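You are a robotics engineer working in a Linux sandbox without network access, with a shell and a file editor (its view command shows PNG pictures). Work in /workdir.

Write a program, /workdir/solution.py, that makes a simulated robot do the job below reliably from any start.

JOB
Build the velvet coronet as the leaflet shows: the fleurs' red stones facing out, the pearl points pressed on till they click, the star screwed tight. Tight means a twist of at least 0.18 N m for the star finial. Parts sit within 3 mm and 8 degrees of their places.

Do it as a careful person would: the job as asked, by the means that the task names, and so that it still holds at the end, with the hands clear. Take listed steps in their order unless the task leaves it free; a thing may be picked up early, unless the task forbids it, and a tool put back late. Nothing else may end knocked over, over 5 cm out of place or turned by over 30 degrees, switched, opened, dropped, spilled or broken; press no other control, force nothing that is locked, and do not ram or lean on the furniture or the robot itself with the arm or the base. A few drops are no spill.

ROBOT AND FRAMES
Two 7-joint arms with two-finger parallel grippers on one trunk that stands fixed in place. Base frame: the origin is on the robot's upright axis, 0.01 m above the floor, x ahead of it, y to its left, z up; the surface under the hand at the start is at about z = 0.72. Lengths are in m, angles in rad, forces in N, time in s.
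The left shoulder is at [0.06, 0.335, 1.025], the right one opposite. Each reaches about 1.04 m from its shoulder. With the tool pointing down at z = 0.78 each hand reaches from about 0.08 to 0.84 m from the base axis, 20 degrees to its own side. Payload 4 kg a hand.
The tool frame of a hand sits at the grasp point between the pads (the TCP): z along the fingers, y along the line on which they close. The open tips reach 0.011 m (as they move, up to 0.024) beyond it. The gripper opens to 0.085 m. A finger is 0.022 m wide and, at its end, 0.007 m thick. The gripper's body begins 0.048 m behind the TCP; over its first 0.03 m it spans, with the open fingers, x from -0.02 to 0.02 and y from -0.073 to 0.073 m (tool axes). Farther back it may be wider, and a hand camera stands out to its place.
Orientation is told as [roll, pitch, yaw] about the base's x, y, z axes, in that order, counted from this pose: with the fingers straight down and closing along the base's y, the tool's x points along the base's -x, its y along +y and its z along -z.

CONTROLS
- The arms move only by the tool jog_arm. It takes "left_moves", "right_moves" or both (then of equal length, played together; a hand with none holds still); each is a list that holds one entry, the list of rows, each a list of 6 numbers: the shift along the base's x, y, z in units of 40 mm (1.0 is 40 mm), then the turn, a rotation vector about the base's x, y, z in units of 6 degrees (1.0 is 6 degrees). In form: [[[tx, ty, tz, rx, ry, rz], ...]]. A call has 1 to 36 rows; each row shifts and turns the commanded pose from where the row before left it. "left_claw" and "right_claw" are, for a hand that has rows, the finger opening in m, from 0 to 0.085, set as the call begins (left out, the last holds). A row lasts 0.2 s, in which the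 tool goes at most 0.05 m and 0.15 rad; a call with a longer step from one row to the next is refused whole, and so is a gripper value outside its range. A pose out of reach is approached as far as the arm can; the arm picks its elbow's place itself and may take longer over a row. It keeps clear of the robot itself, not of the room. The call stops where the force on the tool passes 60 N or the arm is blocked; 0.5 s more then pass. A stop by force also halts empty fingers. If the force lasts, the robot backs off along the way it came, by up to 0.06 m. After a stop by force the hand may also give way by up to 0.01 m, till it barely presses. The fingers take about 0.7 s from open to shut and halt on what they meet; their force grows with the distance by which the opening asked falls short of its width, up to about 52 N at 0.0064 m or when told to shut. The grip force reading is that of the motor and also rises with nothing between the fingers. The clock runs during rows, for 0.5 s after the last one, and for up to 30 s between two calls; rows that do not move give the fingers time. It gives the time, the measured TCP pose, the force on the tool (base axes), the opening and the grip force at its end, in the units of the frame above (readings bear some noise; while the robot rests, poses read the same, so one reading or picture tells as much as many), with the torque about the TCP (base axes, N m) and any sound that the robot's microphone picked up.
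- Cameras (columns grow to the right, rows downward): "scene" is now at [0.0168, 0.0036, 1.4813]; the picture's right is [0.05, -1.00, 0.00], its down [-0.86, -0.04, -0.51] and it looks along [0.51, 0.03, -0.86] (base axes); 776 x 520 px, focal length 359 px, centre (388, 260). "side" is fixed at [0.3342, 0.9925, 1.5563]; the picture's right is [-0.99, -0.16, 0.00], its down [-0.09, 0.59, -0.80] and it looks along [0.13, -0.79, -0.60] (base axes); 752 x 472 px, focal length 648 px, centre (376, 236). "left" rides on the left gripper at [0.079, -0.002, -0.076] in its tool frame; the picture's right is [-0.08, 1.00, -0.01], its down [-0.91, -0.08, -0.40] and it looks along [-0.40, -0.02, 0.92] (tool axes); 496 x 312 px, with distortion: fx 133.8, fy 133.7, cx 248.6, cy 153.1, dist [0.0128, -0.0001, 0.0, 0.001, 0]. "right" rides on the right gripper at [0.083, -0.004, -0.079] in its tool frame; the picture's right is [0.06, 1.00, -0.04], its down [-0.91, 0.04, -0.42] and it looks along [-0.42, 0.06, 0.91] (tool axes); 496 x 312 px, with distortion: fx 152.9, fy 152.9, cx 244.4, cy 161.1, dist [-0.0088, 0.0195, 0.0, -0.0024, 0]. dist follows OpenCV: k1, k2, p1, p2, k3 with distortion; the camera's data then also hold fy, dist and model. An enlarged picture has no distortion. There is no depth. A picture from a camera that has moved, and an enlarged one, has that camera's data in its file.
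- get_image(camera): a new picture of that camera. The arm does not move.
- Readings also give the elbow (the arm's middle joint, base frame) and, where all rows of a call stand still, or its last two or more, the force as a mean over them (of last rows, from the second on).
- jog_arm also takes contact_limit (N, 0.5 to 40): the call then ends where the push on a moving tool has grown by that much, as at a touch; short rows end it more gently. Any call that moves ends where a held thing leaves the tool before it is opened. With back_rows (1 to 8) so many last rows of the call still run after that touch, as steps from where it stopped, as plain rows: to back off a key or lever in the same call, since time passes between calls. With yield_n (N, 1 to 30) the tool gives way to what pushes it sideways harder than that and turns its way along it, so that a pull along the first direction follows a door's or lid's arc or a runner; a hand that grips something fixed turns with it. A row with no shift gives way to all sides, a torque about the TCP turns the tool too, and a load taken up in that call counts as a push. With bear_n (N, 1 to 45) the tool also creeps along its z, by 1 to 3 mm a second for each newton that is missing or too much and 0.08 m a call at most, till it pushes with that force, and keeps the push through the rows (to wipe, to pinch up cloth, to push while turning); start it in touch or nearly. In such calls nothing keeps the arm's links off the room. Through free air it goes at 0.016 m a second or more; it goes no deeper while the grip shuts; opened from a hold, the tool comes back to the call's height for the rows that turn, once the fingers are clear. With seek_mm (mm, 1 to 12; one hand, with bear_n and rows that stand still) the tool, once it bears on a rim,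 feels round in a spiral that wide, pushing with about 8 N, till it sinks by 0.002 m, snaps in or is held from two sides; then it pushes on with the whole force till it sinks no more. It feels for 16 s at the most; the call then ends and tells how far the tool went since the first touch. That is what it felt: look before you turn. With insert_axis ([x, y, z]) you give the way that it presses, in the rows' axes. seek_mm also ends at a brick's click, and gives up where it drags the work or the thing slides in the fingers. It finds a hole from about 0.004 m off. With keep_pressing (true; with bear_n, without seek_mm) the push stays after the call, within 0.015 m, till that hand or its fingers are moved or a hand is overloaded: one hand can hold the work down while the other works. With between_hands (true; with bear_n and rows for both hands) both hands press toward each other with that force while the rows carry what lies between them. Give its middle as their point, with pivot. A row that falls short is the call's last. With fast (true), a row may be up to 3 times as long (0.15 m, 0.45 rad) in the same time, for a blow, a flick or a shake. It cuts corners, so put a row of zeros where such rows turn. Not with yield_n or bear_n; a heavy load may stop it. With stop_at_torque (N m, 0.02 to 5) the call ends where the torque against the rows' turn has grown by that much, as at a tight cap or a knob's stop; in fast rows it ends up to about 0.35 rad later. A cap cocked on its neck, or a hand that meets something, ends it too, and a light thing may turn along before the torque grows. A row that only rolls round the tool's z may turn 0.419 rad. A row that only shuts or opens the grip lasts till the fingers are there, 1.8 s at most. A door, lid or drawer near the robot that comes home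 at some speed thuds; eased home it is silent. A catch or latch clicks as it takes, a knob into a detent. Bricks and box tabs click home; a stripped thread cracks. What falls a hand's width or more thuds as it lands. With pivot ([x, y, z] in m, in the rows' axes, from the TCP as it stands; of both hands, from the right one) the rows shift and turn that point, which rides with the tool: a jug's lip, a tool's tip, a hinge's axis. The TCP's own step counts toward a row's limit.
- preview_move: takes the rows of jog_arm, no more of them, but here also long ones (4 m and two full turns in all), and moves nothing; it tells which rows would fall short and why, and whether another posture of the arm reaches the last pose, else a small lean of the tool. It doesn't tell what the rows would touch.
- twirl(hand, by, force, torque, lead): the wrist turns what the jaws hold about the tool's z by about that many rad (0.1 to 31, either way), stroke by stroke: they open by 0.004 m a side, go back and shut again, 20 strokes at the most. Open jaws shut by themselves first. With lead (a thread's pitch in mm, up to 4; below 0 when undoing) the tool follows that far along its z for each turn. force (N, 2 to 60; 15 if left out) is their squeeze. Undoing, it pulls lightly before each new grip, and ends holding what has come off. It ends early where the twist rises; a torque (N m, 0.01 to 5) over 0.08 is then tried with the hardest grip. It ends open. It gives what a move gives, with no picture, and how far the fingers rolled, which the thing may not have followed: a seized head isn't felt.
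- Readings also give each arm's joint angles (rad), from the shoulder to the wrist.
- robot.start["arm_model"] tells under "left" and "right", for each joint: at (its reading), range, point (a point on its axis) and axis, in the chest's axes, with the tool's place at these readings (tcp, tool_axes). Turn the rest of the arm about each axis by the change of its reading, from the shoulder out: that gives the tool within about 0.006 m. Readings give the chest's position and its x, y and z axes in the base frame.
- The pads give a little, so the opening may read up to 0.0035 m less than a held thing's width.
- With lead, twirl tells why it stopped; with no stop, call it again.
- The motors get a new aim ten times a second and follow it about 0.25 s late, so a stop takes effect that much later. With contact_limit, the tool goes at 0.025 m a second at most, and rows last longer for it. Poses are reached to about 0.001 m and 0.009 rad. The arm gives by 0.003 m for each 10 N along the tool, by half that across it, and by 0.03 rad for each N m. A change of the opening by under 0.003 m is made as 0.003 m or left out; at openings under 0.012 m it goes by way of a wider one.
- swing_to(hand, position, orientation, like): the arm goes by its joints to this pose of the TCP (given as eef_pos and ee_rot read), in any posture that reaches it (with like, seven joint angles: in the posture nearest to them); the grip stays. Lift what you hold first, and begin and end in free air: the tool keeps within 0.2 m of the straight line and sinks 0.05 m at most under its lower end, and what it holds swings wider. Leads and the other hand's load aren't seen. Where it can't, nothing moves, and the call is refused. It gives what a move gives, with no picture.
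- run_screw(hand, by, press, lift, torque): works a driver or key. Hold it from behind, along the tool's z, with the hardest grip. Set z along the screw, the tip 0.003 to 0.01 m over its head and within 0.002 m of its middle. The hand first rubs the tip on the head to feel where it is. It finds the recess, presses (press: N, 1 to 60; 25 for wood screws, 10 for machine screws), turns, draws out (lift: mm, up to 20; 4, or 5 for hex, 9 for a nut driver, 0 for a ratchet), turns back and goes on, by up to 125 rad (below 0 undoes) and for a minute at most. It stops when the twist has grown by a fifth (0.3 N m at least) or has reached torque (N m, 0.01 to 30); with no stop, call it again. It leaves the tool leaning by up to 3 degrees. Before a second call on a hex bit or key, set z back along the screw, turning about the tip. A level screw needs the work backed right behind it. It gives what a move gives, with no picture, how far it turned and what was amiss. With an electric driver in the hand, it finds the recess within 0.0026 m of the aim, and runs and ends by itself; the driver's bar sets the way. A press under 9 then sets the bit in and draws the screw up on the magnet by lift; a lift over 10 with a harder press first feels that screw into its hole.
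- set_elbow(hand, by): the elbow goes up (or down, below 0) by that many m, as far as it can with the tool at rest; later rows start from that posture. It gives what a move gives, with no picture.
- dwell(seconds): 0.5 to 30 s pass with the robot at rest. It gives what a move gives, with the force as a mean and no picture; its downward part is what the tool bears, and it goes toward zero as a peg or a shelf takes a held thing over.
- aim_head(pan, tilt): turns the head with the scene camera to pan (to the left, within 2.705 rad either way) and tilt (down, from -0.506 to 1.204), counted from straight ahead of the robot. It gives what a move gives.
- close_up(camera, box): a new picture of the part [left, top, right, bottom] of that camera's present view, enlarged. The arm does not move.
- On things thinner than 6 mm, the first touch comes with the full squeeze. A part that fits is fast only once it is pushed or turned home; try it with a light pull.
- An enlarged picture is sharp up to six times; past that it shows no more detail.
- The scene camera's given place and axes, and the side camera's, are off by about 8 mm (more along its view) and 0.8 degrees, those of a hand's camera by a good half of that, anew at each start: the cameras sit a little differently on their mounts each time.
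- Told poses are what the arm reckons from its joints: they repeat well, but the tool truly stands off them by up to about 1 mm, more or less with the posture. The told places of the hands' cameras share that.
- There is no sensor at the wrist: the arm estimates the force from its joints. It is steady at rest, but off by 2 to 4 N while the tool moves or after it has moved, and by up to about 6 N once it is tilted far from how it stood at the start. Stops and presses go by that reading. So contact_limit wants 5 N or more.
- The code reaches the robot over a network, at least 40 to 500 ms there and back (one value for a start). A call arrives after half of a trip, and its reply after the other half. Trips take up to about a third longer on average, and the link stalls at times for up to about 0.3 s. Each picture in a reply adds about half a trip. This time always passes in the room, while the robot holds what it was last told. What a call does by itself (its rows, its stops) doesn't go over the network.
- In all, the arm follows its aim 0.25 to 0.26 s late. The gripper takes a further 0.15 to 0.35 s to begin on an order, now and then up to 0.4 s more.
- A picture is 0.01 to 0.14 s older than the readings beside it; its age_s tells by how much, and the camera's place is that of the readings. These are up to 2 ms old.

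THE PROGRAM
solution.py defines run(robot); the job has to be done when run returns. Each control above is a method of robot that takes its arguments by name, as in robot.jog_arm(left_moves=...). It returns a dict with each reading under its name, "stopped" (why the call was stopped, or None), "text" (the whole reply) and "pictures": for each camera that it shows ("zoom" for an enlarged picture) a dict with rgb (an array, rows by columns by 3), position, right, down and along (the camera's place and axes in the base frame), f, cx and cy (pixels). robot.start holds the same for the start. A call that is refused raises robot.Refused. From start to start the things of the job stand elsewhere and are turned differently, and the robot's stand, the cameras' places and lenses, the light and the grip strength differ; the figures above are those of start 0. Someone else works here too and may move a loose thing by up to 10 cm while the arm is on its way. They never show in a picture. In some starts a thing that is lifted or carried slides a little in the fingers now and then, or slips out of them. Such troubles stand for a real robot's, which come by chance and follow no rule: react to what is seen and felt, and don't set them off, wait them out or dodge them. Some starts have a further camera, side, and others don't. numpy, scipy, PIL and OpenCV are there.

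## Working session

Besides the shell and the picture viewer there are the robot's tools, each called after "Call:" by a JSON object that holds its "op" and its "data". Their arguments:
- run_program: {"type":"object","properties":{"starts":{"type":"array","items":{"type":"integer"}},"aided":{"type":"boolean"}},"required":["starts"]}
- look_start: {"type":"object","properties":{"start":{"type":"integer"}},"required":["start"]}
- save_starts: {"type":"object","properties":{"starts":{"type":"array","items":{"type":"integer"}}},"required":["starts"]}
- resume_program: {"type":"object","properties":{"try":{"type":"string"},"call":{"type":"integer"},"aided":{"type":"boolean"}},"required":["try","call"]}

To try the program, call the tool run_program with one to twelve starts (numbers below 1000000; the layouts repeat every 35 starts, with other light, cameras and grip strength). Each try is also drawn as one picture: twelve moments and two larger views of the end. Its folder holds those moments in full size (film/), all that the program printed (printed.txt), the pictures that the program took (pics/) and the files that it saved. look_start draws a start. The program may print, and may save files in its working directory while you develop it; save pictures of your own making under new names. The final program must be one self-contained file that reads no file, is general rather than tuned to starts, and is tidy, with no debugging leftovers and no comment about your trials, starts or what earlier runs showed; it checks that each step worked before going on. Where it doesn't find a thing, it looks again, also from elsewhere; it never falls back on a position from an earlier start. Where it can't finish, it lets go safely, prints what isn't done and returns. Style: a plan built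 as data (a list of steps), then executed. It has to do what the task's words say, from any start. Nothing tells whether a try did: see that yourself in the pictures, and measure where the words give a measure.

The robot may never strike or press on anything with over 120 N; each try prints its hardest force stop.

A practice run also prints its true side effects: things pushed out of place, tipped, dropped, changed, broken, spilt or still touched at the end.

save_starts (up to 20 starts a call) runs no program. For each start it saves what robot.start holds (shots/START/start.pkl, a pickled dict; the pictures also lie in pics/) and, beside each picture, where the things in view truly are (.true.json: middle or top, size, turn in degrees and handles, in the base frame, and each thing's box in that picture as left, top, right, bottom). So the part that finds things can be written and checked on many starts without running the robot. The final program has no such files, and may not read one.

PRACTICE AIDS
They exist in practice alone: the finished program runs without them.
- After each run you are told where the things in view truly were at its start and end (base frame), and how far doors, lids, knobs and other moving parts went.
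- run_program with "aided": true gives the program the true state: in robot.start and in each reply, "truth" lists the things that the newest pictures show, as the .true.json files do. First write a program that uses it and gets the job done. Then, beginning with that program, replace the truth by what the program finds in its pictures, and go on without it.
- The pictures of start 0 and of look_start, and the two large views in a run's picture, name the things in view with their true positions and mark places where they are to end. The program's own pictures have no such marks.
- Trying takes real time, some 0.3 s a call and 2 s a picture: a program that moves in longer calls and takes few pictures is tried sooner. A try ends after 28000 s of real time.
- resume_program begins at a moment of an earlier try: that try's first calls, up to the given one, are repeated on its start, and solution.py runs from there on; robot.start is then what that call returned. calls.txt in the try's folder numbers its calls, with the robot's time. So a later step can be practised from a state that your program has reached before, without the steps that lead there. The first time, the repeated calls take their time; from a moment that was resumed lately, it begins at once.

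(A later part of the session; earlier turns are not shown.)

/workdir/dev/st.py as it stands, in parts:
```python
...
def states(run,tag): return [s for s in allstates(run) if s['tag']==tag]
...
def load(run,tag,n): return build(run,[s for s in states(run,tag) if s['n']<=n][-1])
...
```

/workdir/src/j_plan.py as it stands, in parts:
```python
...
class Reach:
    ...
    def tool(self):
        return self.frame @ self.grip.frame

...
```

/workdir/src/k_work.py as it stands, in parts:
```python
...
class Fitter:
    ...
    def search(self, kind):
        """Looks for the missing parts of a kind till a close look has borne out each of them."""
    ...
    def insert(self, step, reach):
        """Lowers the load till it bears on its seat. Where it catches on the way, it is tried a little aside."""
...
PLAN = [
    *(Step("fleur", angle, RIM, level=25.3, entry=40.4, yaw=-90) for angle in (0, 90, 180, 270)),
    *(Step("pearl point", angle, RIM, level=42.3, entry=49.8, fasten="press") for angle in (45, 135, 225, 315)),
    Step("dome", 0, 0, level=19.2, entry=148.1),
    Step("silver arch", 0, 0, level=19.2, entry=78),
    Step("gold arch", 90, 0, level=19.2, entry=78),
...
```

```bash
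cd /workdir && sed -n '545,575p' runs/031_start30/calls.txt | tr '\n' ';'; cat dev/raw.py; python3 - <<'E'
import glob,re,collections,numpy as np
Z=collections.defaultdict(list)
for f in sorted(glob.glob('/workdir/runs/02[3789]_*/trace.txt')+glob.glob('/workdir/runs/032_*/trace.txt')):
    st=None;k=None
    for l in open(f):
        m=re.search(r'bearings k ([\d.]+)',l)
        if m: k=float(m.group(1))
        m=re.search(r'STEP the ([a-z]+)',l)
        if m: st=m.group(1)
        m=re.search(r'inserted \(([^)]*)\)',l)
        if m: Z[st].append((k,float(m.group(1).split()[2])))
for s,v in Z.items():
    v=np.array(v); print(s,len(v),'mean %.2f sd %.2f'%(v[:,1].mean(),v[:,1].std()),np.percentile(v[:,1],[0,2,10,90,98,100]).round(1),'slope/%%k %.2f'%np.polyfit(v[:,0],v[:,1],1)[0])
E
```

```text
545 999.8 s jog_arm;546 1000.2 s close_up;547 1000.8 s close_up;548 1001.3 s close_up;549 1001.8 s close_up;550 1004.2 s jog_arm;551 1006.0 s jog_arm;552 1007.0 s jog_arm;553 1008.0 s jog_arm;554 1009.7 s jog_arm;555 1010.8 s jog_arm;556 1011.8 s jog_arm;557 1013.5 s jog_arm;558 1014.5 s jog_arm;559 1015.6 s jog_arm;560 1017.4 s jog_arm;561 1018.4 s jog_arm;562 1019.5 s jog_arm;563 1021.1 s jog_arm;564 1022.2 s jog_arm;565 1023.2 s jog_arm;566 1024.9 s jog_arm;567 1025.9 s jog_arm;568 1027.0 s jog_arm;569 1028.6 s jog_arm;570 1029.7 s jog_arm;571 1030.9 s jog_arm;572 1032.2 s dwell;573 1032.6 s preview_move;574 1036.7 s jog_arm;575 1037.0 s preview_move;import pickle,sys,numpy as np
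st,log=pickle.load(open(f'/workdir/runs/{sys.argv[1]}/rec.pkl','rb'))
f=lambda v,k=1,p=1:'('+' '.join('%.*f'%(p,x*k) for x in v)+')'
for i in range(int(sys.argv[2]),int(sys.argv[3])+1):
    n,a,r=log[i-1][:3]
    if n in ('close_up','preview_move'): continue
    h='left' if 'left_moves' in a or a.get('hand')=='left' else 'right'
    b=' '.join(('%dr'%len(v[0])+f(np.sum(v[0],0)*[40,40,40,6,6,6]) if k.endswith('moves') else '%s=%.3g'%(k[-5:],v) if np.isscalar(v) else '') for k,v in a.items())
    if isinstance(r,str): print(i,b,'REFUSED',r); continue
    print(i,h[0],b,'->',f(r[h+'_eef_pos'],1e3),'F',f(r[h+'_force']),'Tz',r[h+'_ft_torque'][2],'w%.1f'%(r[h+'_opening']*1e3),(r['stopped'] or '')[11:17],r.get('heard',''),f(r[h+'_joint angles'],1,2) if '-j' in sys.argv else '')
fleur 201 mean -0.13 sd 0.52 [-1.2 -1.1 -0.7  0.4  1.   2.8] slope/%k 0.01
pearl 195 mean 0.54 sd 0.74 [-1.7 -1.  -0.5  1.2  1.5  4. ] slope/%k -0.05
dome 47 mean 0.17 sd 0.41 [-0.6 -0.6 -0.3  0.6  1.   1.7] slope/%k 0.01
silver 47 mean -0.01 sd 0.29 [-0.5 -0.5 -0.4  0.3  0.6  0.7] slope/%k -0.01
gold 46 mean 0.09 sd 0.25 [-0.4 -0.4 -0.2  0.4  0.5  0.8] slope/%k 0.01
collar 45 mean 0.15 sd 0.37 [-0.8 -0.5 -0.3  0.7  0.7  1.1] slope/%k 0.01
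orb 44 mean -0.20 sd 0.38 [-1.5 -1.  -0.5  0.3  0.4  0.5] slope/%k -0.04
star 43 mean 1.60 sd 0.74 [0.2 0.4 0.6 2.6 2.7 2.9] slope/%k 0.02
```

```bash
cd /workdir && cat > dev/t1.py <<'E'
import glob,pickle,sys,numpy as np
sys.path.insert(0,'/workdir')
for d in sorted(glob.glob('/workdir/runs/02[3789]_*')+glob.glob('/workdir/runs/03[2-9]_*')):
    try: S=pickle.load(open(d+'/states.pkl','rb'))
    except Exception: continue
    ins=[s for s in S if s['tag']=='insert' and s['step']==13]
    if not ins: continue
    st,log=pickle.load(open(d+'/rec.pkl','rb'))
    for s in ins:
        r=s['reach']; h=r['arm']; tool=r['frame']@r['grip']['frame']; off=s['arms'][h][0]
        zs=[]
        for i in range(s['n'],min(s['n']+23,len(log))):
            n,a,rep=log[i][:3]
            if n=='jog_arm' and a.get('contact_limit')==8: zs.append(((np.array(rep[h+'_eef_pos'])+off-tool[:3,3])*1e3).round(1).tolist())
            if n!='jog_arm' : break
        if len(zs)>1: print(d[-12:],s['n'],zs)
E
python3 dev/t1.py; grep -n -i "star" src/c_models.py src/e_parts.py; sed -n '/def star/,/^$/p' src/c_models.py; sed -n '/def band/,/^$/p' src/c_models.py
```

```text
/029_start88 589 [[-0.4, 1.1, 3.7], [1.3, 0.0, 3.3], [0.2, 1.6, 3.9], [-1.6, 2.1, 3.7], [-0.7, -0.2, 2.5]]
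src/c_models.py:163:def star_model():
src/e_parts.py:157:    star = [Hold("fit", (0, 0, 26), FROM_TOP, (8, 6.5, 3)), Hold("pass", (0, 0, 7.4), FROM_FACE, (4, 2.5), 30, (6,))]
src/e_parts.py:175:             Kind("star", star_model(), size, 2, ((0, 0), (100, 0)), ((120, 0), (82, 0), (60, 0), (0, 72), (0, 144)), star),
def star_model():
    point = plate([(0, -2), (0, 16.28), *both_sides([(4.48, 6.17)])], 2.64, "gold")
    return [*(placed(shift(z=20.6) @ turn(y=i * 72 * DEG), [point])[0] for i in range(5)),
            lathe([(7.41, 0), (7.41, 11.7), (5.5, 16)], "gold"), hole(3.2, 0)]
def band_model():
    guides = [Solid([(x, side * y, z) for x in (54.3, 66) for y, z in ((7.4, 32), (8.1, 32), (10.9, 37), (11.5, 36.5))],
                    "gold") for side in (-1, 1)]
    walls = [block((54.3, 67), (7.4 * side, 8.1 * side), (19, 32.5), "gold") for side in (-1, 1)]
    socket = [block((65.1, 76.7), (-9.07, 9.07), (37.4, 40.4), "gold"),
              *guides, *plain([block((65.1, 76.7), (-9.07, 9.07), (19, 38.4), "gold"), *walls])]
    pin = [disc(6.07, 40.8, 42, "gold"), *plain([disc(4.7, 19, 41, "gold")]),
           lathe([(2.25, 42), (2.25, 48.6), (1.25, 49.8)], "steel", 16)]
    return [*ring([(67.77, 39.65), (68.25, 40), (74.3, 40), (74.77, 39.65), (71.3, 39)], "gold"),
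            *plain(ring([(68.5, 15), (68.5, 39.6), (73, 39.6), (73, 15)], "gold")),
            lathe([(81.1, 3.2), (83.3, 5), (84.7, 7.9), (85.1, 10.7), (84.7, 13.4), (83.7, 15.8)], "fur", 96),
            *around(socket, 4), *around(placed(shift(RIM), pin), 4, np.pi / 4),
            lathe([(3.74, 19), (3.74, 139.3), (2.8, 140.3)], "steel"),
            lathe([(2.8, 139.3), (2.8, 147.1), (1.8, 148.1)], "steel")]
```

```bash
cd /workdir && cat > solution.py <<'E'
import numpy as np
def run(robot):
    def show(tag, r):
        t = r.get("truth") or []
        fl = [(round(x["centre"][0]*1e3,1), round(x["centre"][1]*1e3,1), round(x["centre"][2]*1e3,1)) for x in t if x["name"] in ("gold fleur",) and x["centre"][1] > 0]
        bd = [(x["name"][:4], round(x["centre"][0]*1e3,1), round(x["centre"][1]*1e3,1), round(x["centre"][2]*1e3,1), x.get("tilt")) for x in t if x["name"] in ("coronet band", "star finial")]
        print(tag, np.round(np.array(r["right_eef_pos"])*1e3,1), r["right_force"], r.get("heard") or "", fl, bd)
    r = robot.start
    print(r["left_eef_pos"], r["left_opening"], r["right_opening"], r["left_ee_rot"])
    show("start", r)
    show("wait", robot.dwell(seconds=0.5))
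E
```

```text
(no output)
```

Call:
{"op": "resume_program", "data": {"try": "031_start30", "call": 571, "aided": true}}

```text
start 30: the program ran to its end; ended at 1032 s after 1 calls; force stops 0; side effects: coronet star is still touched; picture: runs/033_start30/film.png
truly, at the start (base frame, m): coronet band middle [0.487, -0.04, 0.814], turned -92.0 degrees; velvet dome middle [0.42, 0.186, 0.775], turned -92.0 degrees; silver arch middle [0.535, 0.182, 0.78], turned -92.0 degrees; gold arch middle [0.599, 0.18, 0.783], turned -92.0 degrees; gold fleur middle [0.36, -0.168, 0.768], turned 98.0 degrees; gold fleur middle [0.446, -0.192, 0.769], turned 88.0 degrees; gold fleur middle [0.518, -0.194, 0.769], turned 88.0 degrees; gold fleur middle [0.589, -0.197, 0.769], turned 88.0 degrees; gold collar middle [0.393, -0.318, 0.741], turned -92.0 degrees; blue orb middle [0.354, -0.356, 0.75], turned -179.0 degrees; pearl point middle [0.392, -0.242, 0.743], turned 53.0 degrees; pearl point middle [0.474, -0.376, 0.739], turned -95.0 degrees; pearl point middle [0.515, -0.255, 0.754], turned -92.0 degrees; pearl point middle [0.537, -0.394, 0.734], turned 14.0 degrees; star finial middle [0.562, -0.324, 0.756], turned -92.0 degrees; coronet board middle [0.487, -0.04, 0.74], turned -92.0 degrees
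truly, at the end (base frame, m): coronet band middle [0.488, -0.042, 0.814], turned -92.0 degrees; velvet dome middle [0.488, -0.042, 0.795], turned 117.0 degrees; silver arch middle [0.488, -0.042, 0.8], turned -92.0 degrees; gold arch middle [0.488, -0.042, 0.803], turned -2.0 degrees; gold fleur middle [0.412, -0.039, 0.794], turned 178.0 degrees; gold fleur middle [0.484, -0.118, 0.794], turned -92.0 degrees; gold fleur middle [0.448, 0.008, 0.775], turned 127.0 degrees; gold fleur middle [0.564, -0.045, 0.794], turned -3.0 degrees; gold collar middle [0.488, -0.042, 0.85], turned -74.0 degrees; blue orb middle [0.488, -0.041, 0.869], turned 138.0 degrees; pearl point middle [0.543, 0.009, 0.798], turned 71.0 degrees; pearl point middle [0.437, 0.013, 0.798], turned -122.0 degrees; pearl point middle [0.538, -0.097, 0.798], turned -83.0 degrees; pearl point middle [0.433, -0.092, 0.798], turned 43.0 degrees; star finial middle [0.487, -0.043, 0.93], turned -95.0 degrees; coronet board middle [0.487, -0.041, 0.74], turned -92.0 degrees
[0.5685, 0.1253, 0.9418] 0.028 0.006 [0.399, -0.003, 2.355]
start [486.4 -43.3 953.9] [-0.9, 0.5, -0.5]  [(448.0, 8.0, 775.0)] [('coro', 488.0, -42.0, 814.0, 0), ('star', 487.0, -43.0, 930.0, 2)]
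wait [486.4 -43.4 953.4] [-0.7, 0.5, -0.6]  [(448.0, 8.0, 775.0)] [('coro', 488.0, -42.0, 814.0, 0), ('star', 487.0, -43.0, 930.0, 2)]
```

Call:
{"op": "resume_program", "data": {"try": "031_start30", "call": 559, "aided": true}}

```text
start 30: the program ran to its end; ended at 1017 s after 1 calls; force stops 0; side effects: coronet star is still touched; picture: runs/034_start30/film.png
truly, at the start (base frame, m): coronet band middle [0.487, -0.04, 0.814], turned -92.0 degrees; velvet dome middle [0.42, 0.186, 0.775], turned -92.0 degrees; silver arch middle [0.535, 0.182, 0.78], turned -92.0 degrees; gold arch middle [0.599, 0.18, 0.783], turned -92.0 degrees; gold fleur middle [0.36, -0.168, 0.768], turned 98.0 degrees; gold fleur middle [0.446, -0.192, 0.769], turned 88.0 degrees; gold fleur middle [0.518, -0.194, 0.769], turned 88.0 degrees; gold fleur middle [0.589, -0.197, 0.769], turned 88.0 degrees; gold collar middle [0.393, -0.318, 0.741], turned -92.0 degrees; blue orb middle [0.354, -0.356, 0.75], turned -179.0 degrees; pearl point middle [0.392, -0.242, 0.743], turned 53.0 degrees; pearl point middle [0.474, -0.376, 0.739], turned -95.0 degrees; pearl point middle [0.515, -0.255, 0.754], turned -92.0 degrees; pearl point middle [0.537, -0.394, 0.734], turned 14.0 degrees; star finial middle [0.562, -0.324, 0.756], turned -92.0 degrees; coronet board middle [0.487, -0.04, 0.74], turned -92.0 degrees
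truly, at the end (base frame, m): coronet band middle [0.488, -0.041, 0.814], turned -92.0 degrees; velvet dome middle [0.488, -0.04, 0.795], turned 117.0 degrees; silver arch middle [0.488, -0.041, 0.8], turned -92.0 degrees; gold arch middle [0.488, -0.041, 0.803], turned -3.0 degrees; gold fleur middle [0.412, -0.037, 0.794], turned 177.0 degrees; gold fleur middle [0.485, -0.117, 0.794], turned -91.0 degrees; gold fleur middle [0.491, 0.035, 0.794], turned 87.0 degrees; gold fleur middle [0.564, -0.044, 0.794], turned -2.0 degrees; gold collar middle [0.488, -0.041, 0.85], turned -83.0 degrees; blue orb middle [0.489, -0.041, 0.869], turned 110.0 degrees; pearl point middle [0.543, 0.01, 0.798], turned 71.0 degrees; pearl point middle [0.438, 0.014, 0.798], turned -122.0 degrees; pearl point middle [0.539, -0.096, 0.798], turned -83.0 degrees; pearl point middle [0.433, -0.091, 0.798], turned 43.0 degrees; star finial middle [0.486, -0.041, 0.913], turned -95.0 degrees; coronet board middle [0.487, -0.041, 0.74], turned -92.0 degrees
[0.5686, 0.1253, 0.9418] 0.028 0.006 [0.401, -0.003, 2.355]
start [485.4 -41.5 937.2] [-1.4, 1.8, -0.7]  [(491.0, 35.0, 794.0)] [('coro', 488.0, -41.0, 814.0, 0), ('star', 486.0, -41.0, 913.0, 3)]
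wait [485.4 -41.3 937.3] [-1.4, 1.9, -0.7]  [(491.0, 35.0, 794.0)] [('coro', 488.0, -41.0, 814.0, 0), ('star', 486.0, -41.0, 913.0, 3)]
```

Call:
{"op": "resume_program", "data": {"try": "031_start30", "call": 566, "aided": true}}

```text
start 30: the program ran to its end; ended at 1026 s after 1 calls; force stops 0; side effects: coronet star is still touched; picture: runs/035_start30/film.png
truly, at the start (base frame, m): coronet band middle [0.487, -0.04, 0.814], turned -92.0 degrees; velvet dome middle [0.42, 0.186, 0.775], turned -92.0 degrees; silver arch middle [0.535, 0.182, 0.78], turned -92.0 degrees; gold arch middle [0.599, 0.18, 0.783], turned -92.0 degrees; gold fleur middle [0.36, -0.168, 0.768], turned 98.0 degrees; gold fleur middle [0.446, -0.192, 0.769], turned 88.0 degrees; gold fleur middle [0.518, -0.194, 0.769], turned 88.0 degrees; gold fleur middle [0.589, -0.197, 0.769], turned 88.0 degrees; gold collar middle [0.393, -0.318, 0.741], turned -92.0 degrees; blue orb middle [0.354, -0.356, 0.75], turned -179.0 degrees; pearl point middle [0.392, -0.242, 0.743], turned 53.0 degrees; pearl point middle [0.474, -0.376, 0.739], turned -95.0 degrees; pearl point middle [0.515, -0.255, 0.754], turned -92.0 degrees; pearl point middle [0.537, -0.394, 0.734], turned 14.0 degrees; star finial middle [0.562, -0.324, 0.756], turned -92.0 degrees; coronet board middle [0.487, -0.04, 0.74], turned -92.0 degrees
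truly, at the end (base frame, m): coronet band middle [0.487, -0.041, 0.814], turned -93.0 degrees; velvet dome middle [0.487, -0.041, 0.795], turned 117.0 degrees; silver arch middle [0.487, -0.041, 0.8], turned -92.0 degrees; gold arch middle [0.487, -0.042, 0.803], turned -3.0 degrees; gold fleur middle [0.411, -0.038, 0.794], turned 177.0 degrees; gold fleur middle [0.484, -0.118, 0.794], turned -93.0 degrees; gold fleur middle [0.469, 0.029, 0.797], turned 100.0 degrees; gold fleur middle [0.563, -0.045, 0.794], turned -2.0 degrees; gold collar middle [0.487, -0.042, 0.85], turned -78.0 degrees; blue orb middle [0.488, -0.041, 0.869], turned 141.0 degrees; pearl point middle [0.542, 0.009, 0.798], turned 71.0 degrees; pearl point middle [0.437, 0.014, 0.798], turned -122.0 degrees; pearl point middle [0.538, -0.096, 0.798], turned -83.0 degrees; pearl point middle [0.432, -0.092, 0.798], turned 43.0 degrees; star finial middle [0.485, -0.043, 0.911], turned -95.0 degrees; coronet board middle [0.487, -0.041, 0.74], turned -92.0 degrees
[0.5685, 0.1253, 0.9418] 0.028 0.006 [0.399, -0.003, 2.355]
start [484.5 -43.3 935.3] [-0.7, 0.4, 0.3]  [(469.0, 29.0, 797.0)] [('coro', 487.0, -41.0, 814.0, 0), ('star', 485.0, -43.0, 911.0, 3)]
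wait [484.6 -43.4 935.3] [-0.6, 0.6, 0.1]  [(469.0, 29.0, 797.0)] [('coro', 487.0, -41.0, 814.0, 0), ('star', 485.0, -43.0, 911.0, 3)]
```

```bash
ls /workdir/runs/035_start30/film /workdir/runs/033_start30/film
```

```text
/workdir/runs/033_start30/film:
00_0s.png
01_40s.png
02_81s.png
03_120s.png
04_171s.png
05_242s.png
06_338s.png
07_474s.png
08_658s.png
09_768s.png
10_900s.png
11_1032s.png

/workdir/runs/035_start30/film:
00_1015s.png
01_1015s.png
02_1015s.png
03_1015s.png
04_1015s.png
05_1015s.png
06_1026s.png
07_1026s.png
08_1026s.png
09_1026s.png
10_1026s.png
11_1026s.png
```

```bash
cd /workdir && cat > dev/t2.py <<'E'
import glob,pickle,sys,re,numpy as np
sys.path.insert(0,'/workdir')
rows=[]
for d in sorted(glob.glob('/workdir/runs/02[3789]_*')+glob.glob('/workdir/runs/032_*')):
    T=open(d+'/trace.txt').read()
    if 'STEP the star' not in T: continue
    k=float(re.search(r'bearings k ([\d.]+)',T).group(1))/100
    m=re.findall(r'\[(\d+)\]  inserted \(([^)]*)\)',T[T.index('STEP the star'):])
    if not m: continue
    n,z=int(m[-1][0]),float(m[-1][1].split()[2])
    st,log=pickle.load(open(d+'/rec.pkl','rb'))
    def rel(i):
        while not (isinstance(log[i][2],dict) and log[i][2].get('truth')): i-=1
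        t={x['name']:x for x in log[i][2]['truth']}
        if 'star finial' not in t or 'coronet band' not in t: return np.full(4,np.nan)
        return np.r_[(np.array(t['star finial']['centre'])-t['coronet band']['centre'])*1e3,t['star finial']['tilt']]
    fin=rel(len(log)-1)[2]
    j=next(i for i in range(n,n+14) if any(kk.endswith('claw') and v>.05 for kk,v in log[i][1].items()))
    rows.append((k,z,rel(n-1)[2]/k,rel(j-2)[2]/k,rel(j)[2]/k,fin/k,np.hypot(*rel(n-1)[:2]),rel(n-1)[3],rel(j)[3]))
R=np.array(rows); R=R[np.argsort(R[:,1])]
np.set_printoptions(precision=1,suppress=True,linewidth=150)
print('k z | true: touch, borne, released, final | off, tilt, tilt released')
for part in np.array_split(R,6): print(np.nanmean(part,0))
print(np.nanstd(R,0)); print(R[-7:])
E
python3 dev/t2.py
```

```text
k z | true: touch, borne, released, final | off, tilt, tilt released
[ 1.   0.5 89.3 89.1 89.4 84.2  0.1  0.   0. ]
[ 1.   1.  89.6 89.4 89.4 84.3  0.   0.   0. ]
[ 1.   1.4 90.7 90.8 90.7 84.6  0.3  0.7  0. ]
[ 1.   2.  90.6 90.3 90.3 84.2  0.3  0.6  0. ]
[ 1.   2.2 90.3 90.3 90.3 84.3  0.3  0.6  0. ]
[ 1.   2.6 91.1 90.6 90.6 84.5  0.4  0.3  0. ]
[0.  0.7 0.8 0.9 0.8 0.4 0.4 0.9 0. ]
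[[ 1.   2.4 91.1 89.1 89.1 84.   1.   1.   0. ]
 [ 1.   2.5 91.1 89.1 89.1 84.2  1.   1.   0. ]
 [ 1.   2.6 91.3 91.3 91.3 84.5  0.   0.   0. ]
 [ 1.   2.6 90.7 90.7 90.7 85.   0.   0.   0. ]
 [ 1.1  2.7 91.2 91.2 91.2 84.6  0.   0.   0. ]
 [ 1.   2.7 91.2 91.2 91.2 84.5  1.   0.   0. ]
 [ 1.   2.9 91.3 91.3 91.3 84.6  0.   0.   0. ]]
```

```bash
cd /workdir
cat > dev/x_star.py <<'E'
import numpy as np
def run(robot):
    def show(tag, r):
        t = r.get("truth") or []
        bd = [(x["name"][:4], round(x["centre"][0]*1e3), round(x["centre"][1]*1e3), round(x["centre"][2]*1e3), x.get("tilt")) for x in t if x["name"] in ("coronet band", "star finial")]
        print(tag, np.round(np.array(r["right_eef_pos"])*1e3,1), r["right_force"], r.get("heard") or "", 'STOP' if r["stopped"] else '', *bd)
        return r
    def go(x, y, z, n=1, rz=0, **k):
        return show((x, y, z, rz), robot.jog_arm(right_moves=[[[x/40/n, y/40/n, z/40/n, 0, 0, rz/6/n]]*n], **k))
    show("start", robot.start)
    PLAN
E
sed 's/    PLAN/    go(2.5,0,0); go(-5,0,0); go(2.5,0,0); go(0,2.5,0); go(0,-5,0); go(0,2.5,0); go(0,0,2.5); go(0,0,1.5); go(0,0,3); go(0,0,3); go(0,0,-20,7,contact_limit=8); go(0,0,-6,2); go(0,0,0,3,-20); go(0,0,6); go(0,0,2.5); go(0,0,1.5); go(0,0,3); go(0,0,3)/' dev/x_star.py > solution.py
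```

```text
(no output)
```

Call:
{"op": "resume_program", "data": {"try": "032_start30", "call": 499, "aided": true}}

```text
start 30: the program ran to its end; ended at 1007 s after 18 calls; force stops 0; side effects: coronet star is still touched; picture: runs/036_start30/film.png
truly, at the start (base frame, m): coronet band middle [0.487, -0.04, 0.814], turned -92.0 degrees; velvet dome middle [0.42, 0.186, 0.775], turned -92.0 degrees; silver arch middle [0.535, 0.182, 0.78], turned -92.0 degrees; gold arch middle [0.599, 0.18, 0.783], turned -92.0 degrees; gold fleur middle [0.36, -0.168, 0.768], turned 98.0 degrees; gold fleur middle [0.446, -0.192, 0.769], turned 88.0 degrees; gold fleur middle [0.518, -0.194, 0.769], turned 88.0 degrees; gold fleur middle [0.589, -0.197, 0.769], turned 88.0 degrees; gold collar middle [0.393, -0.318, 0.741], turned -92.0 degrees; blue orb middle [0.354, -0.356, 0.75], turned -179.0 degrees; pearl point middle [0.392, -0.242, 0.743], turned 53.0 degrees; pearl point middle [0.474, -0.376, 0.739], turned -95.0 degrees; pearl point middle [0.515, -0.255, 0.754], turned -92.0 degrees; pearl point middle [0.537, -0.394, 0.734], turned 14.0 degrees; star finial middle [0.562, -0.324, 0.756], turned -92.0 degrees; coronet board middle [0.487, -0.04, 0.74], turned -92.0 degrees
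truly, at the end (base frame, m): coronet band middle [0.488, -0.041, 0.824], turned -91.0 degrees; velvet dome middle [0.488, -0.041, 0.805], turned -47.0 degrees; silver arch middle [0.488, -0.04, 0.81], turned 88.0 degrees; gold arch middle [0.489, -0.041, 0.813], turned 178.0 degrees; gold fleur middle [0.412, -0.039, 0.805], turned 178.0 degrees; gold fleur middle [0.487, -0.117, 0.804], turned -92.0 degrees; gold fleur middle [0.484, 0.031, 0.811], turned 89.0 degrees; gold fleur middle [0.564, -0.043, 0.804], turned -1.0 degrees; gold collar middle [0.488, -0.041, 0.861], turned -101.0 degrees; blue orb middle [0.488, -0.041, 0.88], turned 121.0 degrees; pearl point middle [0.542, 0.011, 0.808], turned 43.0 degrees; pearl point middle [0.436, 0.013, 0.808], turned -47.0 degrees; pearl point middle [0.54, -0.094, 0.808], turned -74.0 degrees; pearl point middle [0.434, -0.092, 0.808], turned 47.0 degrees; star finial middle [0.488, -0.041, 0.92], turned 68.0 degrees; coronet board middle [0.487, -0.041, 0.74], turned -92.0 degrees
start [488.5 -40.6 934.9] [-1.2, 0.7, 0.6]  STOP ('coro', 488, -41, 814, 0) ('star', 488, -41, 910, 0)
(2.5, 0, 0, 0) [490.8 -41.5 935.2] [-2.4, 0.9, 1.2]   ('coro', 490, -41, 815, 0) ('star', 490, -41, 911, 0)
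(-5, 0, 0, 0) [487.3 -40.8 935.9] [0.5, 1.9, 2.2]   ('coro', 487, -39, 815, 1) ('star', 487, -40, 911, 1)
(2.5, 0, 0, 0) [487.7 -40.7 936. ] [-1.8, 2.9, 3.0]   ('coro', 487, -39, 815, 1) ('star', 487, -41, 911, 1)
(0, 2.5, 0, 0) [488.  -38.8 935.2] [-2.8, 1.1, 2.3]   ('coro', 487, -38, 814, 0) ('star', 487, -39, 910, 0)
(0, -5, 0, 0) [488.4 -42.1 936.3] [-2.1, 3.6, 3.0]   ('coro', 488, -40, 816, 1) ('star', 488, -42, 912, 1)
(0, 2.5, 0, 0) [489.2 -40.5 935.8] [-1.9, 2.9, 3.6]   ('coro', 488, -39, 815, 1) ('star', 488, -40, 911, 1)
(0, 0, 2.5, 0) [489.  -41.5 936.2] [-1.5, 2.0, -0.7]   ('coro', 488, -40, 815, 1) ('star', 488, -41, 911, 1)
(0, 0, 1.5, 0) [488.9 -41.6 939.3] [-1.7, 0.3, 0.1]   ('coro', 488, -39, 814, 0) ('star', 488, -41, 915, 1)
(0, 0, 3, 0) [488.7 -40.9 941.8] [-1.9, 0.6, -0.2]   ('coro', 488, -39, 814, 0) ('star', 488, -41, 917, 1)
(0, 0, 3, 0) [488.7 -41.1 945.3] [-1.8, 1.1, -0.3]   ('coro', 488, -39, 814, 0) ('star', 488, -41, 920, 1)
(0, 0, -20, 0) [488.4 -40.5 935.6] [-1.8, 3.2, -2.0]  STOP ('coro', 487, -39, 815, 1) ('star', 487, -40, 911, 0)
(0, 0, -6, 0) [487.9 -39.  934.8] [-2.8, 4.0, 6.1]   ('coro', 487, -39, 814, 0) ('star', 487, -39, 910, 0)
(0, 0, 0, -20) [487.8 -39.  934.7] [-4.7, 4.0, 6.1]   ('coro', 487, -39, 814, 0) ('star', 487, -39, 910, 0)
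(0, 0, 6, 0) [488.5 -40.4 935.4] [-2.8, 3.8, -2.6]   ('coro', 488, -39, 815, 0) ('star', 488, -40, 911, 0)
(0, 0, 2.5, 0) [488.2 -41.8 936. ] [-2.0, 0.6, -6.3]   ('coro', 487, -42, 815, 0) ('star', 488, -42, 911, 0)
(0, 0, 1.5, 0) [488.5 -41.1 938.5] [-2.6, 0.6, -6.1]   ('coro', 488, -41, 818, 0) ('star', 488, -41, 914, 0)
(0, 0, 3, 0) [488.5 -41.5 941.2] [-2.0, 0.4, -6.2]   ('coro', 488, -41, 821, 0) ('star', 488, -41, 917, 0)
(0, 0, 3, 0) [488.7 -41.5 944.8] [-2.9, 0.6, -6.5]   ('coro', 488, -41, 824, 0) ('star', 488, -41, 920, 0)
```

```bash
cd /workdir && python3 - <<'E'
s=open('dev/x_star.py').read()
s=s.replace("        print(tag,","        b=[x for x in t if x['name']=='coronet band'][0]['centre']\n        bd=bd[:1]+[(*[round((x['centre'][i]-b[i])*1e3) for i in range(3)],x['tilt']) for x in t if x['name']=='gold fleur']\n        print(tag,")
open('dev/x_star.py','w').write(s)
E
sed 's/    PLAN/    go(2.5,0,0); go(-5,0,0); go(2.5,0,0); go(0,2.5,0); go(0,-5,0); go(0,2.5,0); go(0,0,2.5); go(0,0,1.5); go(0,0,3); go(0,0,3); go(0,0,-20,7,contact_limit=8); go(0,0,-6,2); go(0,0,0,3,-20); go(0,0,6); go(0,0,2.5); go(0,0,1.5); go(0,0,3); go(0,0,3); go(0,0,0,5); go(0,0,0,5); go(0,0,0,15)/' dev/x_star.py > solution.py
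```

```text
(no output)
```

Call:
{"op": "resume_program", "data": {"try": "032_start30", "call": 499, "aided": true}}

```text
start 30: the program ran to its end; ended at 1015 s after 21 calls; force stops 0; side effects: coronet star is still touched; picture: runs/037_start30/film.png
truly, at the start (base frame, m): coronet band middle [0.487, -0.04, 0.814], turned -92.0 degrees; velvet dome middle [0.42, 0.186, 0.775], turned -92.0 degrees; silver arch middle [0.535, 0.182, 0.78], turned -92.0 degrees; gold arch middle [0.599, 0.18, 0.783], turned -92.0 degrees; gold fleur middle [0.36, -0.168, 0.768], turned 98.0 degrees; gold fleur middle [0.446, -0.192, 0.769], turned 88.0 degrees; gold fleur middle [0.518, -0.194, 0.769], turned 88.0 degrees; gold fleur middle [0.589, -0.197, 0.769], turned 88.0 degrees; gold collar middle [0.393, -0.318, 0.741], turned -92.0 degrees; blue orb middle [0.354, -0.356, 0.75], turned -179.0 degrees; pearl point middle [0.392, -0.242, 0.743], turned 53.0 degrees; pearl point middle [0.474, -0.376, 0.739], turned -95.0 degrees; pearl point middle [0.515, -0.255, 0.754], turned -92.0 degrees; pearl point middle [0.537, -0.394, 0.734], turned 14.0 degrees; star finial middle [0.562, -0.324, 0.756], turned -92.0 degrees; coronet board middle [0.487, -0.04, 0.74], turned -92.0 degrees
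truly, at the end (base frame, m): coronet band middle [0.488, -0.041, 0.824], turned -92.0 degrees; velvet dome middle [0.488, -0.042, 0.805], turned -48.0 degrees; silver arch middle [0.488, -0.04, 0.81], turned 88.0 degrees; gold arch middle [0.489, -0.041, 0.813], turned 178.0 degrees; gold fleur middle [0.412, -0.039, 0.804], turned 178.0 degrees; gold fleur middle [0.486, -0.118, 0.804], turned -92.0 degrees; gold fleur middle [0.49, 0.035, 0.804], turned 88.0 degrees; gold fleur middle [0.564, -0.043, 0.804], turned -2.0 degrees; gold collar middle [0.488, -0.042, 0.86], turned -99.0 degrees; blue orb middle [0.488, -0.042, 0.879], turned 129.0 degrees; pearl point middle [0.542, 0.01, 0.807], turned 43.0 degrees; pearl point middle [0.437, 0.013, 0.808], turned -48.0 degrees; pearl point middle [0.539, -0.095, 0.807], turned -75.0 degrees; pearl point middle [0.434, -0.092, 0.807], turned 46.0 degrees; star finial middle [0.488, -0.041, 0.92], turned 68.0 degrees; coronet board middle [0.487, -0.041, 0.74], turned -92.0 degrees
 [-2.0, 3.7, 2.9]   ('coro', 488, -40, 816, 1) (-76, 3, -20, 1) (-2, -76, -22, 1) (2, 77, -18, 1) (76, -2, -20, 1)
(0, 2.5, 0, 0) [489.1 -40.6 935.9] [-1.6, 2.8, 3.1]   ('coro', 488, -39, 815, 1) (-75, 2, -20, 1) (-2, -76, -21, 1) (3, 76, -19, 1) (76, -3, -20, 1)
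(0, 0, 2.5, 0) [489.  -41.6 936.2] [-1.5, 1.8, -1.1]   ('coro', 488, -40, 815, 1) (-75, 3, -19, 1) (-2, -76, -20, 1) (3, 77, -18, 1) (76, -2, -19, 1)
(0, 0, 1.5, 0) [488.8 -41.8 938.8] [-1.6, 0.3, -0.1]   ('coro', 488, -38, 814, 0) (-76, 2, -20, 0) (-2, -77, -20, 0) (3, 75, -20, 1) (76, -3, -20, 0)
(0, 0, 3, 0) [488.8 -41.1 941.5] [-2.1, 0.6, -0.3]   ('coro', 488, -38, 814, 0) (-76, 2, -20, 0) (-2, -77, -20, 0) (3, 75, -20, 0) (76, -3, -20, 0)
(0, 0, 3, 0) [488.9 -41.1 944.9] [-1.8, 1.0, -0.4]   ('coro', 488, -38, 814, 0) (-76, 2, -20, 0) (-2, -77, -20, 0) (3, 75, -20, 0) (76, -3, -20, 0)
(0, 0, -20, 0) [489.1 -41.1 936.3] [-1.4, 0.4, -0.3]  STOP ('coro', 488, -38, 814, 0) (-76, 2, -20, 0) (-2, -77, -20, 0) (3, 75, -20, 0) (76, -3, -20, 0)
(0, 0, -6, 0) [489.2 -41.  936.3] [-3.5, -1.1, 9.2]   ('coro', 488, -38, 814, 0) (-75, 2, -20, 0) (-2, -77, -20, 0) (3, 75, -20, 0) (76, -3, -20, 0)
(0, 0, 0, -20) [488.9 -38.6 934.7] [-2.5, 2.8, 6.8]   ('coro', 488, -38, 814, 0) (-75, 2, -20, 0) (-2, -77, -20, 0) (3, 76, -20, 1) (76, -3, -20, 0)
(0, 0, 6, 0) [488.6 -40.2 935.2] [-1.6, 3.3, -2.5]   ('coro', 488, -39, 815, 0) (-75, 2, -20, 0) (-2, -77, -21, 0) (3, 76, -20, 0) (76, -3, -20, 0)
(0, 0, 2.5, 0) [488.4 -42.  936.1] [-2.0, 0.3, -6.4]   ('coro', 488, -42, 816, 0) (-76, 2, -20, 0) (-2, -76, -20, 0) (2, 76, -20, 0) (76, -2, -20, 0)
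(0, 0, 1.5, 0) [488.6 -41.6 938.2] [-2.8, 0.1, -6.3]   ('coro', 488, -41, 818, 0) (-76, 2, -20, 0) (-2, -77, -20, 0) (2, 76, -20, 0) (76, -3, -20, 0)
(0, 0, 3, 0) [488.4 -41.7 941.4] [-1.9, 0.0, -6.3]   ('coro', 488, -41, 821, 0) (-76, 2, -20, 0) (-2, -77, -20, 0) (2, 76, -20, 0) (76, -3, -20, 0)
(0, 0, 3, 0) [488.6 -41.7 944.4] [-2.6, 0.1, -6.7]   ('coro', 488, -41, 824, 0) (-76, 2, -20, 0) (-2, -77, -20, 0) (2, 76, -20, 0) (76, -3, -20, 0)
(0, 0, 0, 0) [488.7 -41.6 944.6] [-2.4, 0.3, -6.8]   ('coro', 488, -41, 824, 0) (-76, 2, -20, 0) (-2, -77, -20, 0) (2, 76, -20, 0) (76, -2, -20, 0)
(0, 0, 0, 0) [488.7 -41.6 944.6] [-2.6, 0.2, -6.7]   ('coro', 488, -41, 824, 0) (-76, 2, -20, 0) (-2, -77, -20, 0) (2, 76, -20, 0) (76, -2, -20, 0)
(0, 0, 0, 0) [488.7 -41.6 944.6] [-2.5, 0.2, -6.9]   ('coro', 488, -41, 824, 0) (-76, 2, -20, 0) (-2, -77, -20, 0) (2, 76, -20, 0) (76, -2, -20, 0)
```

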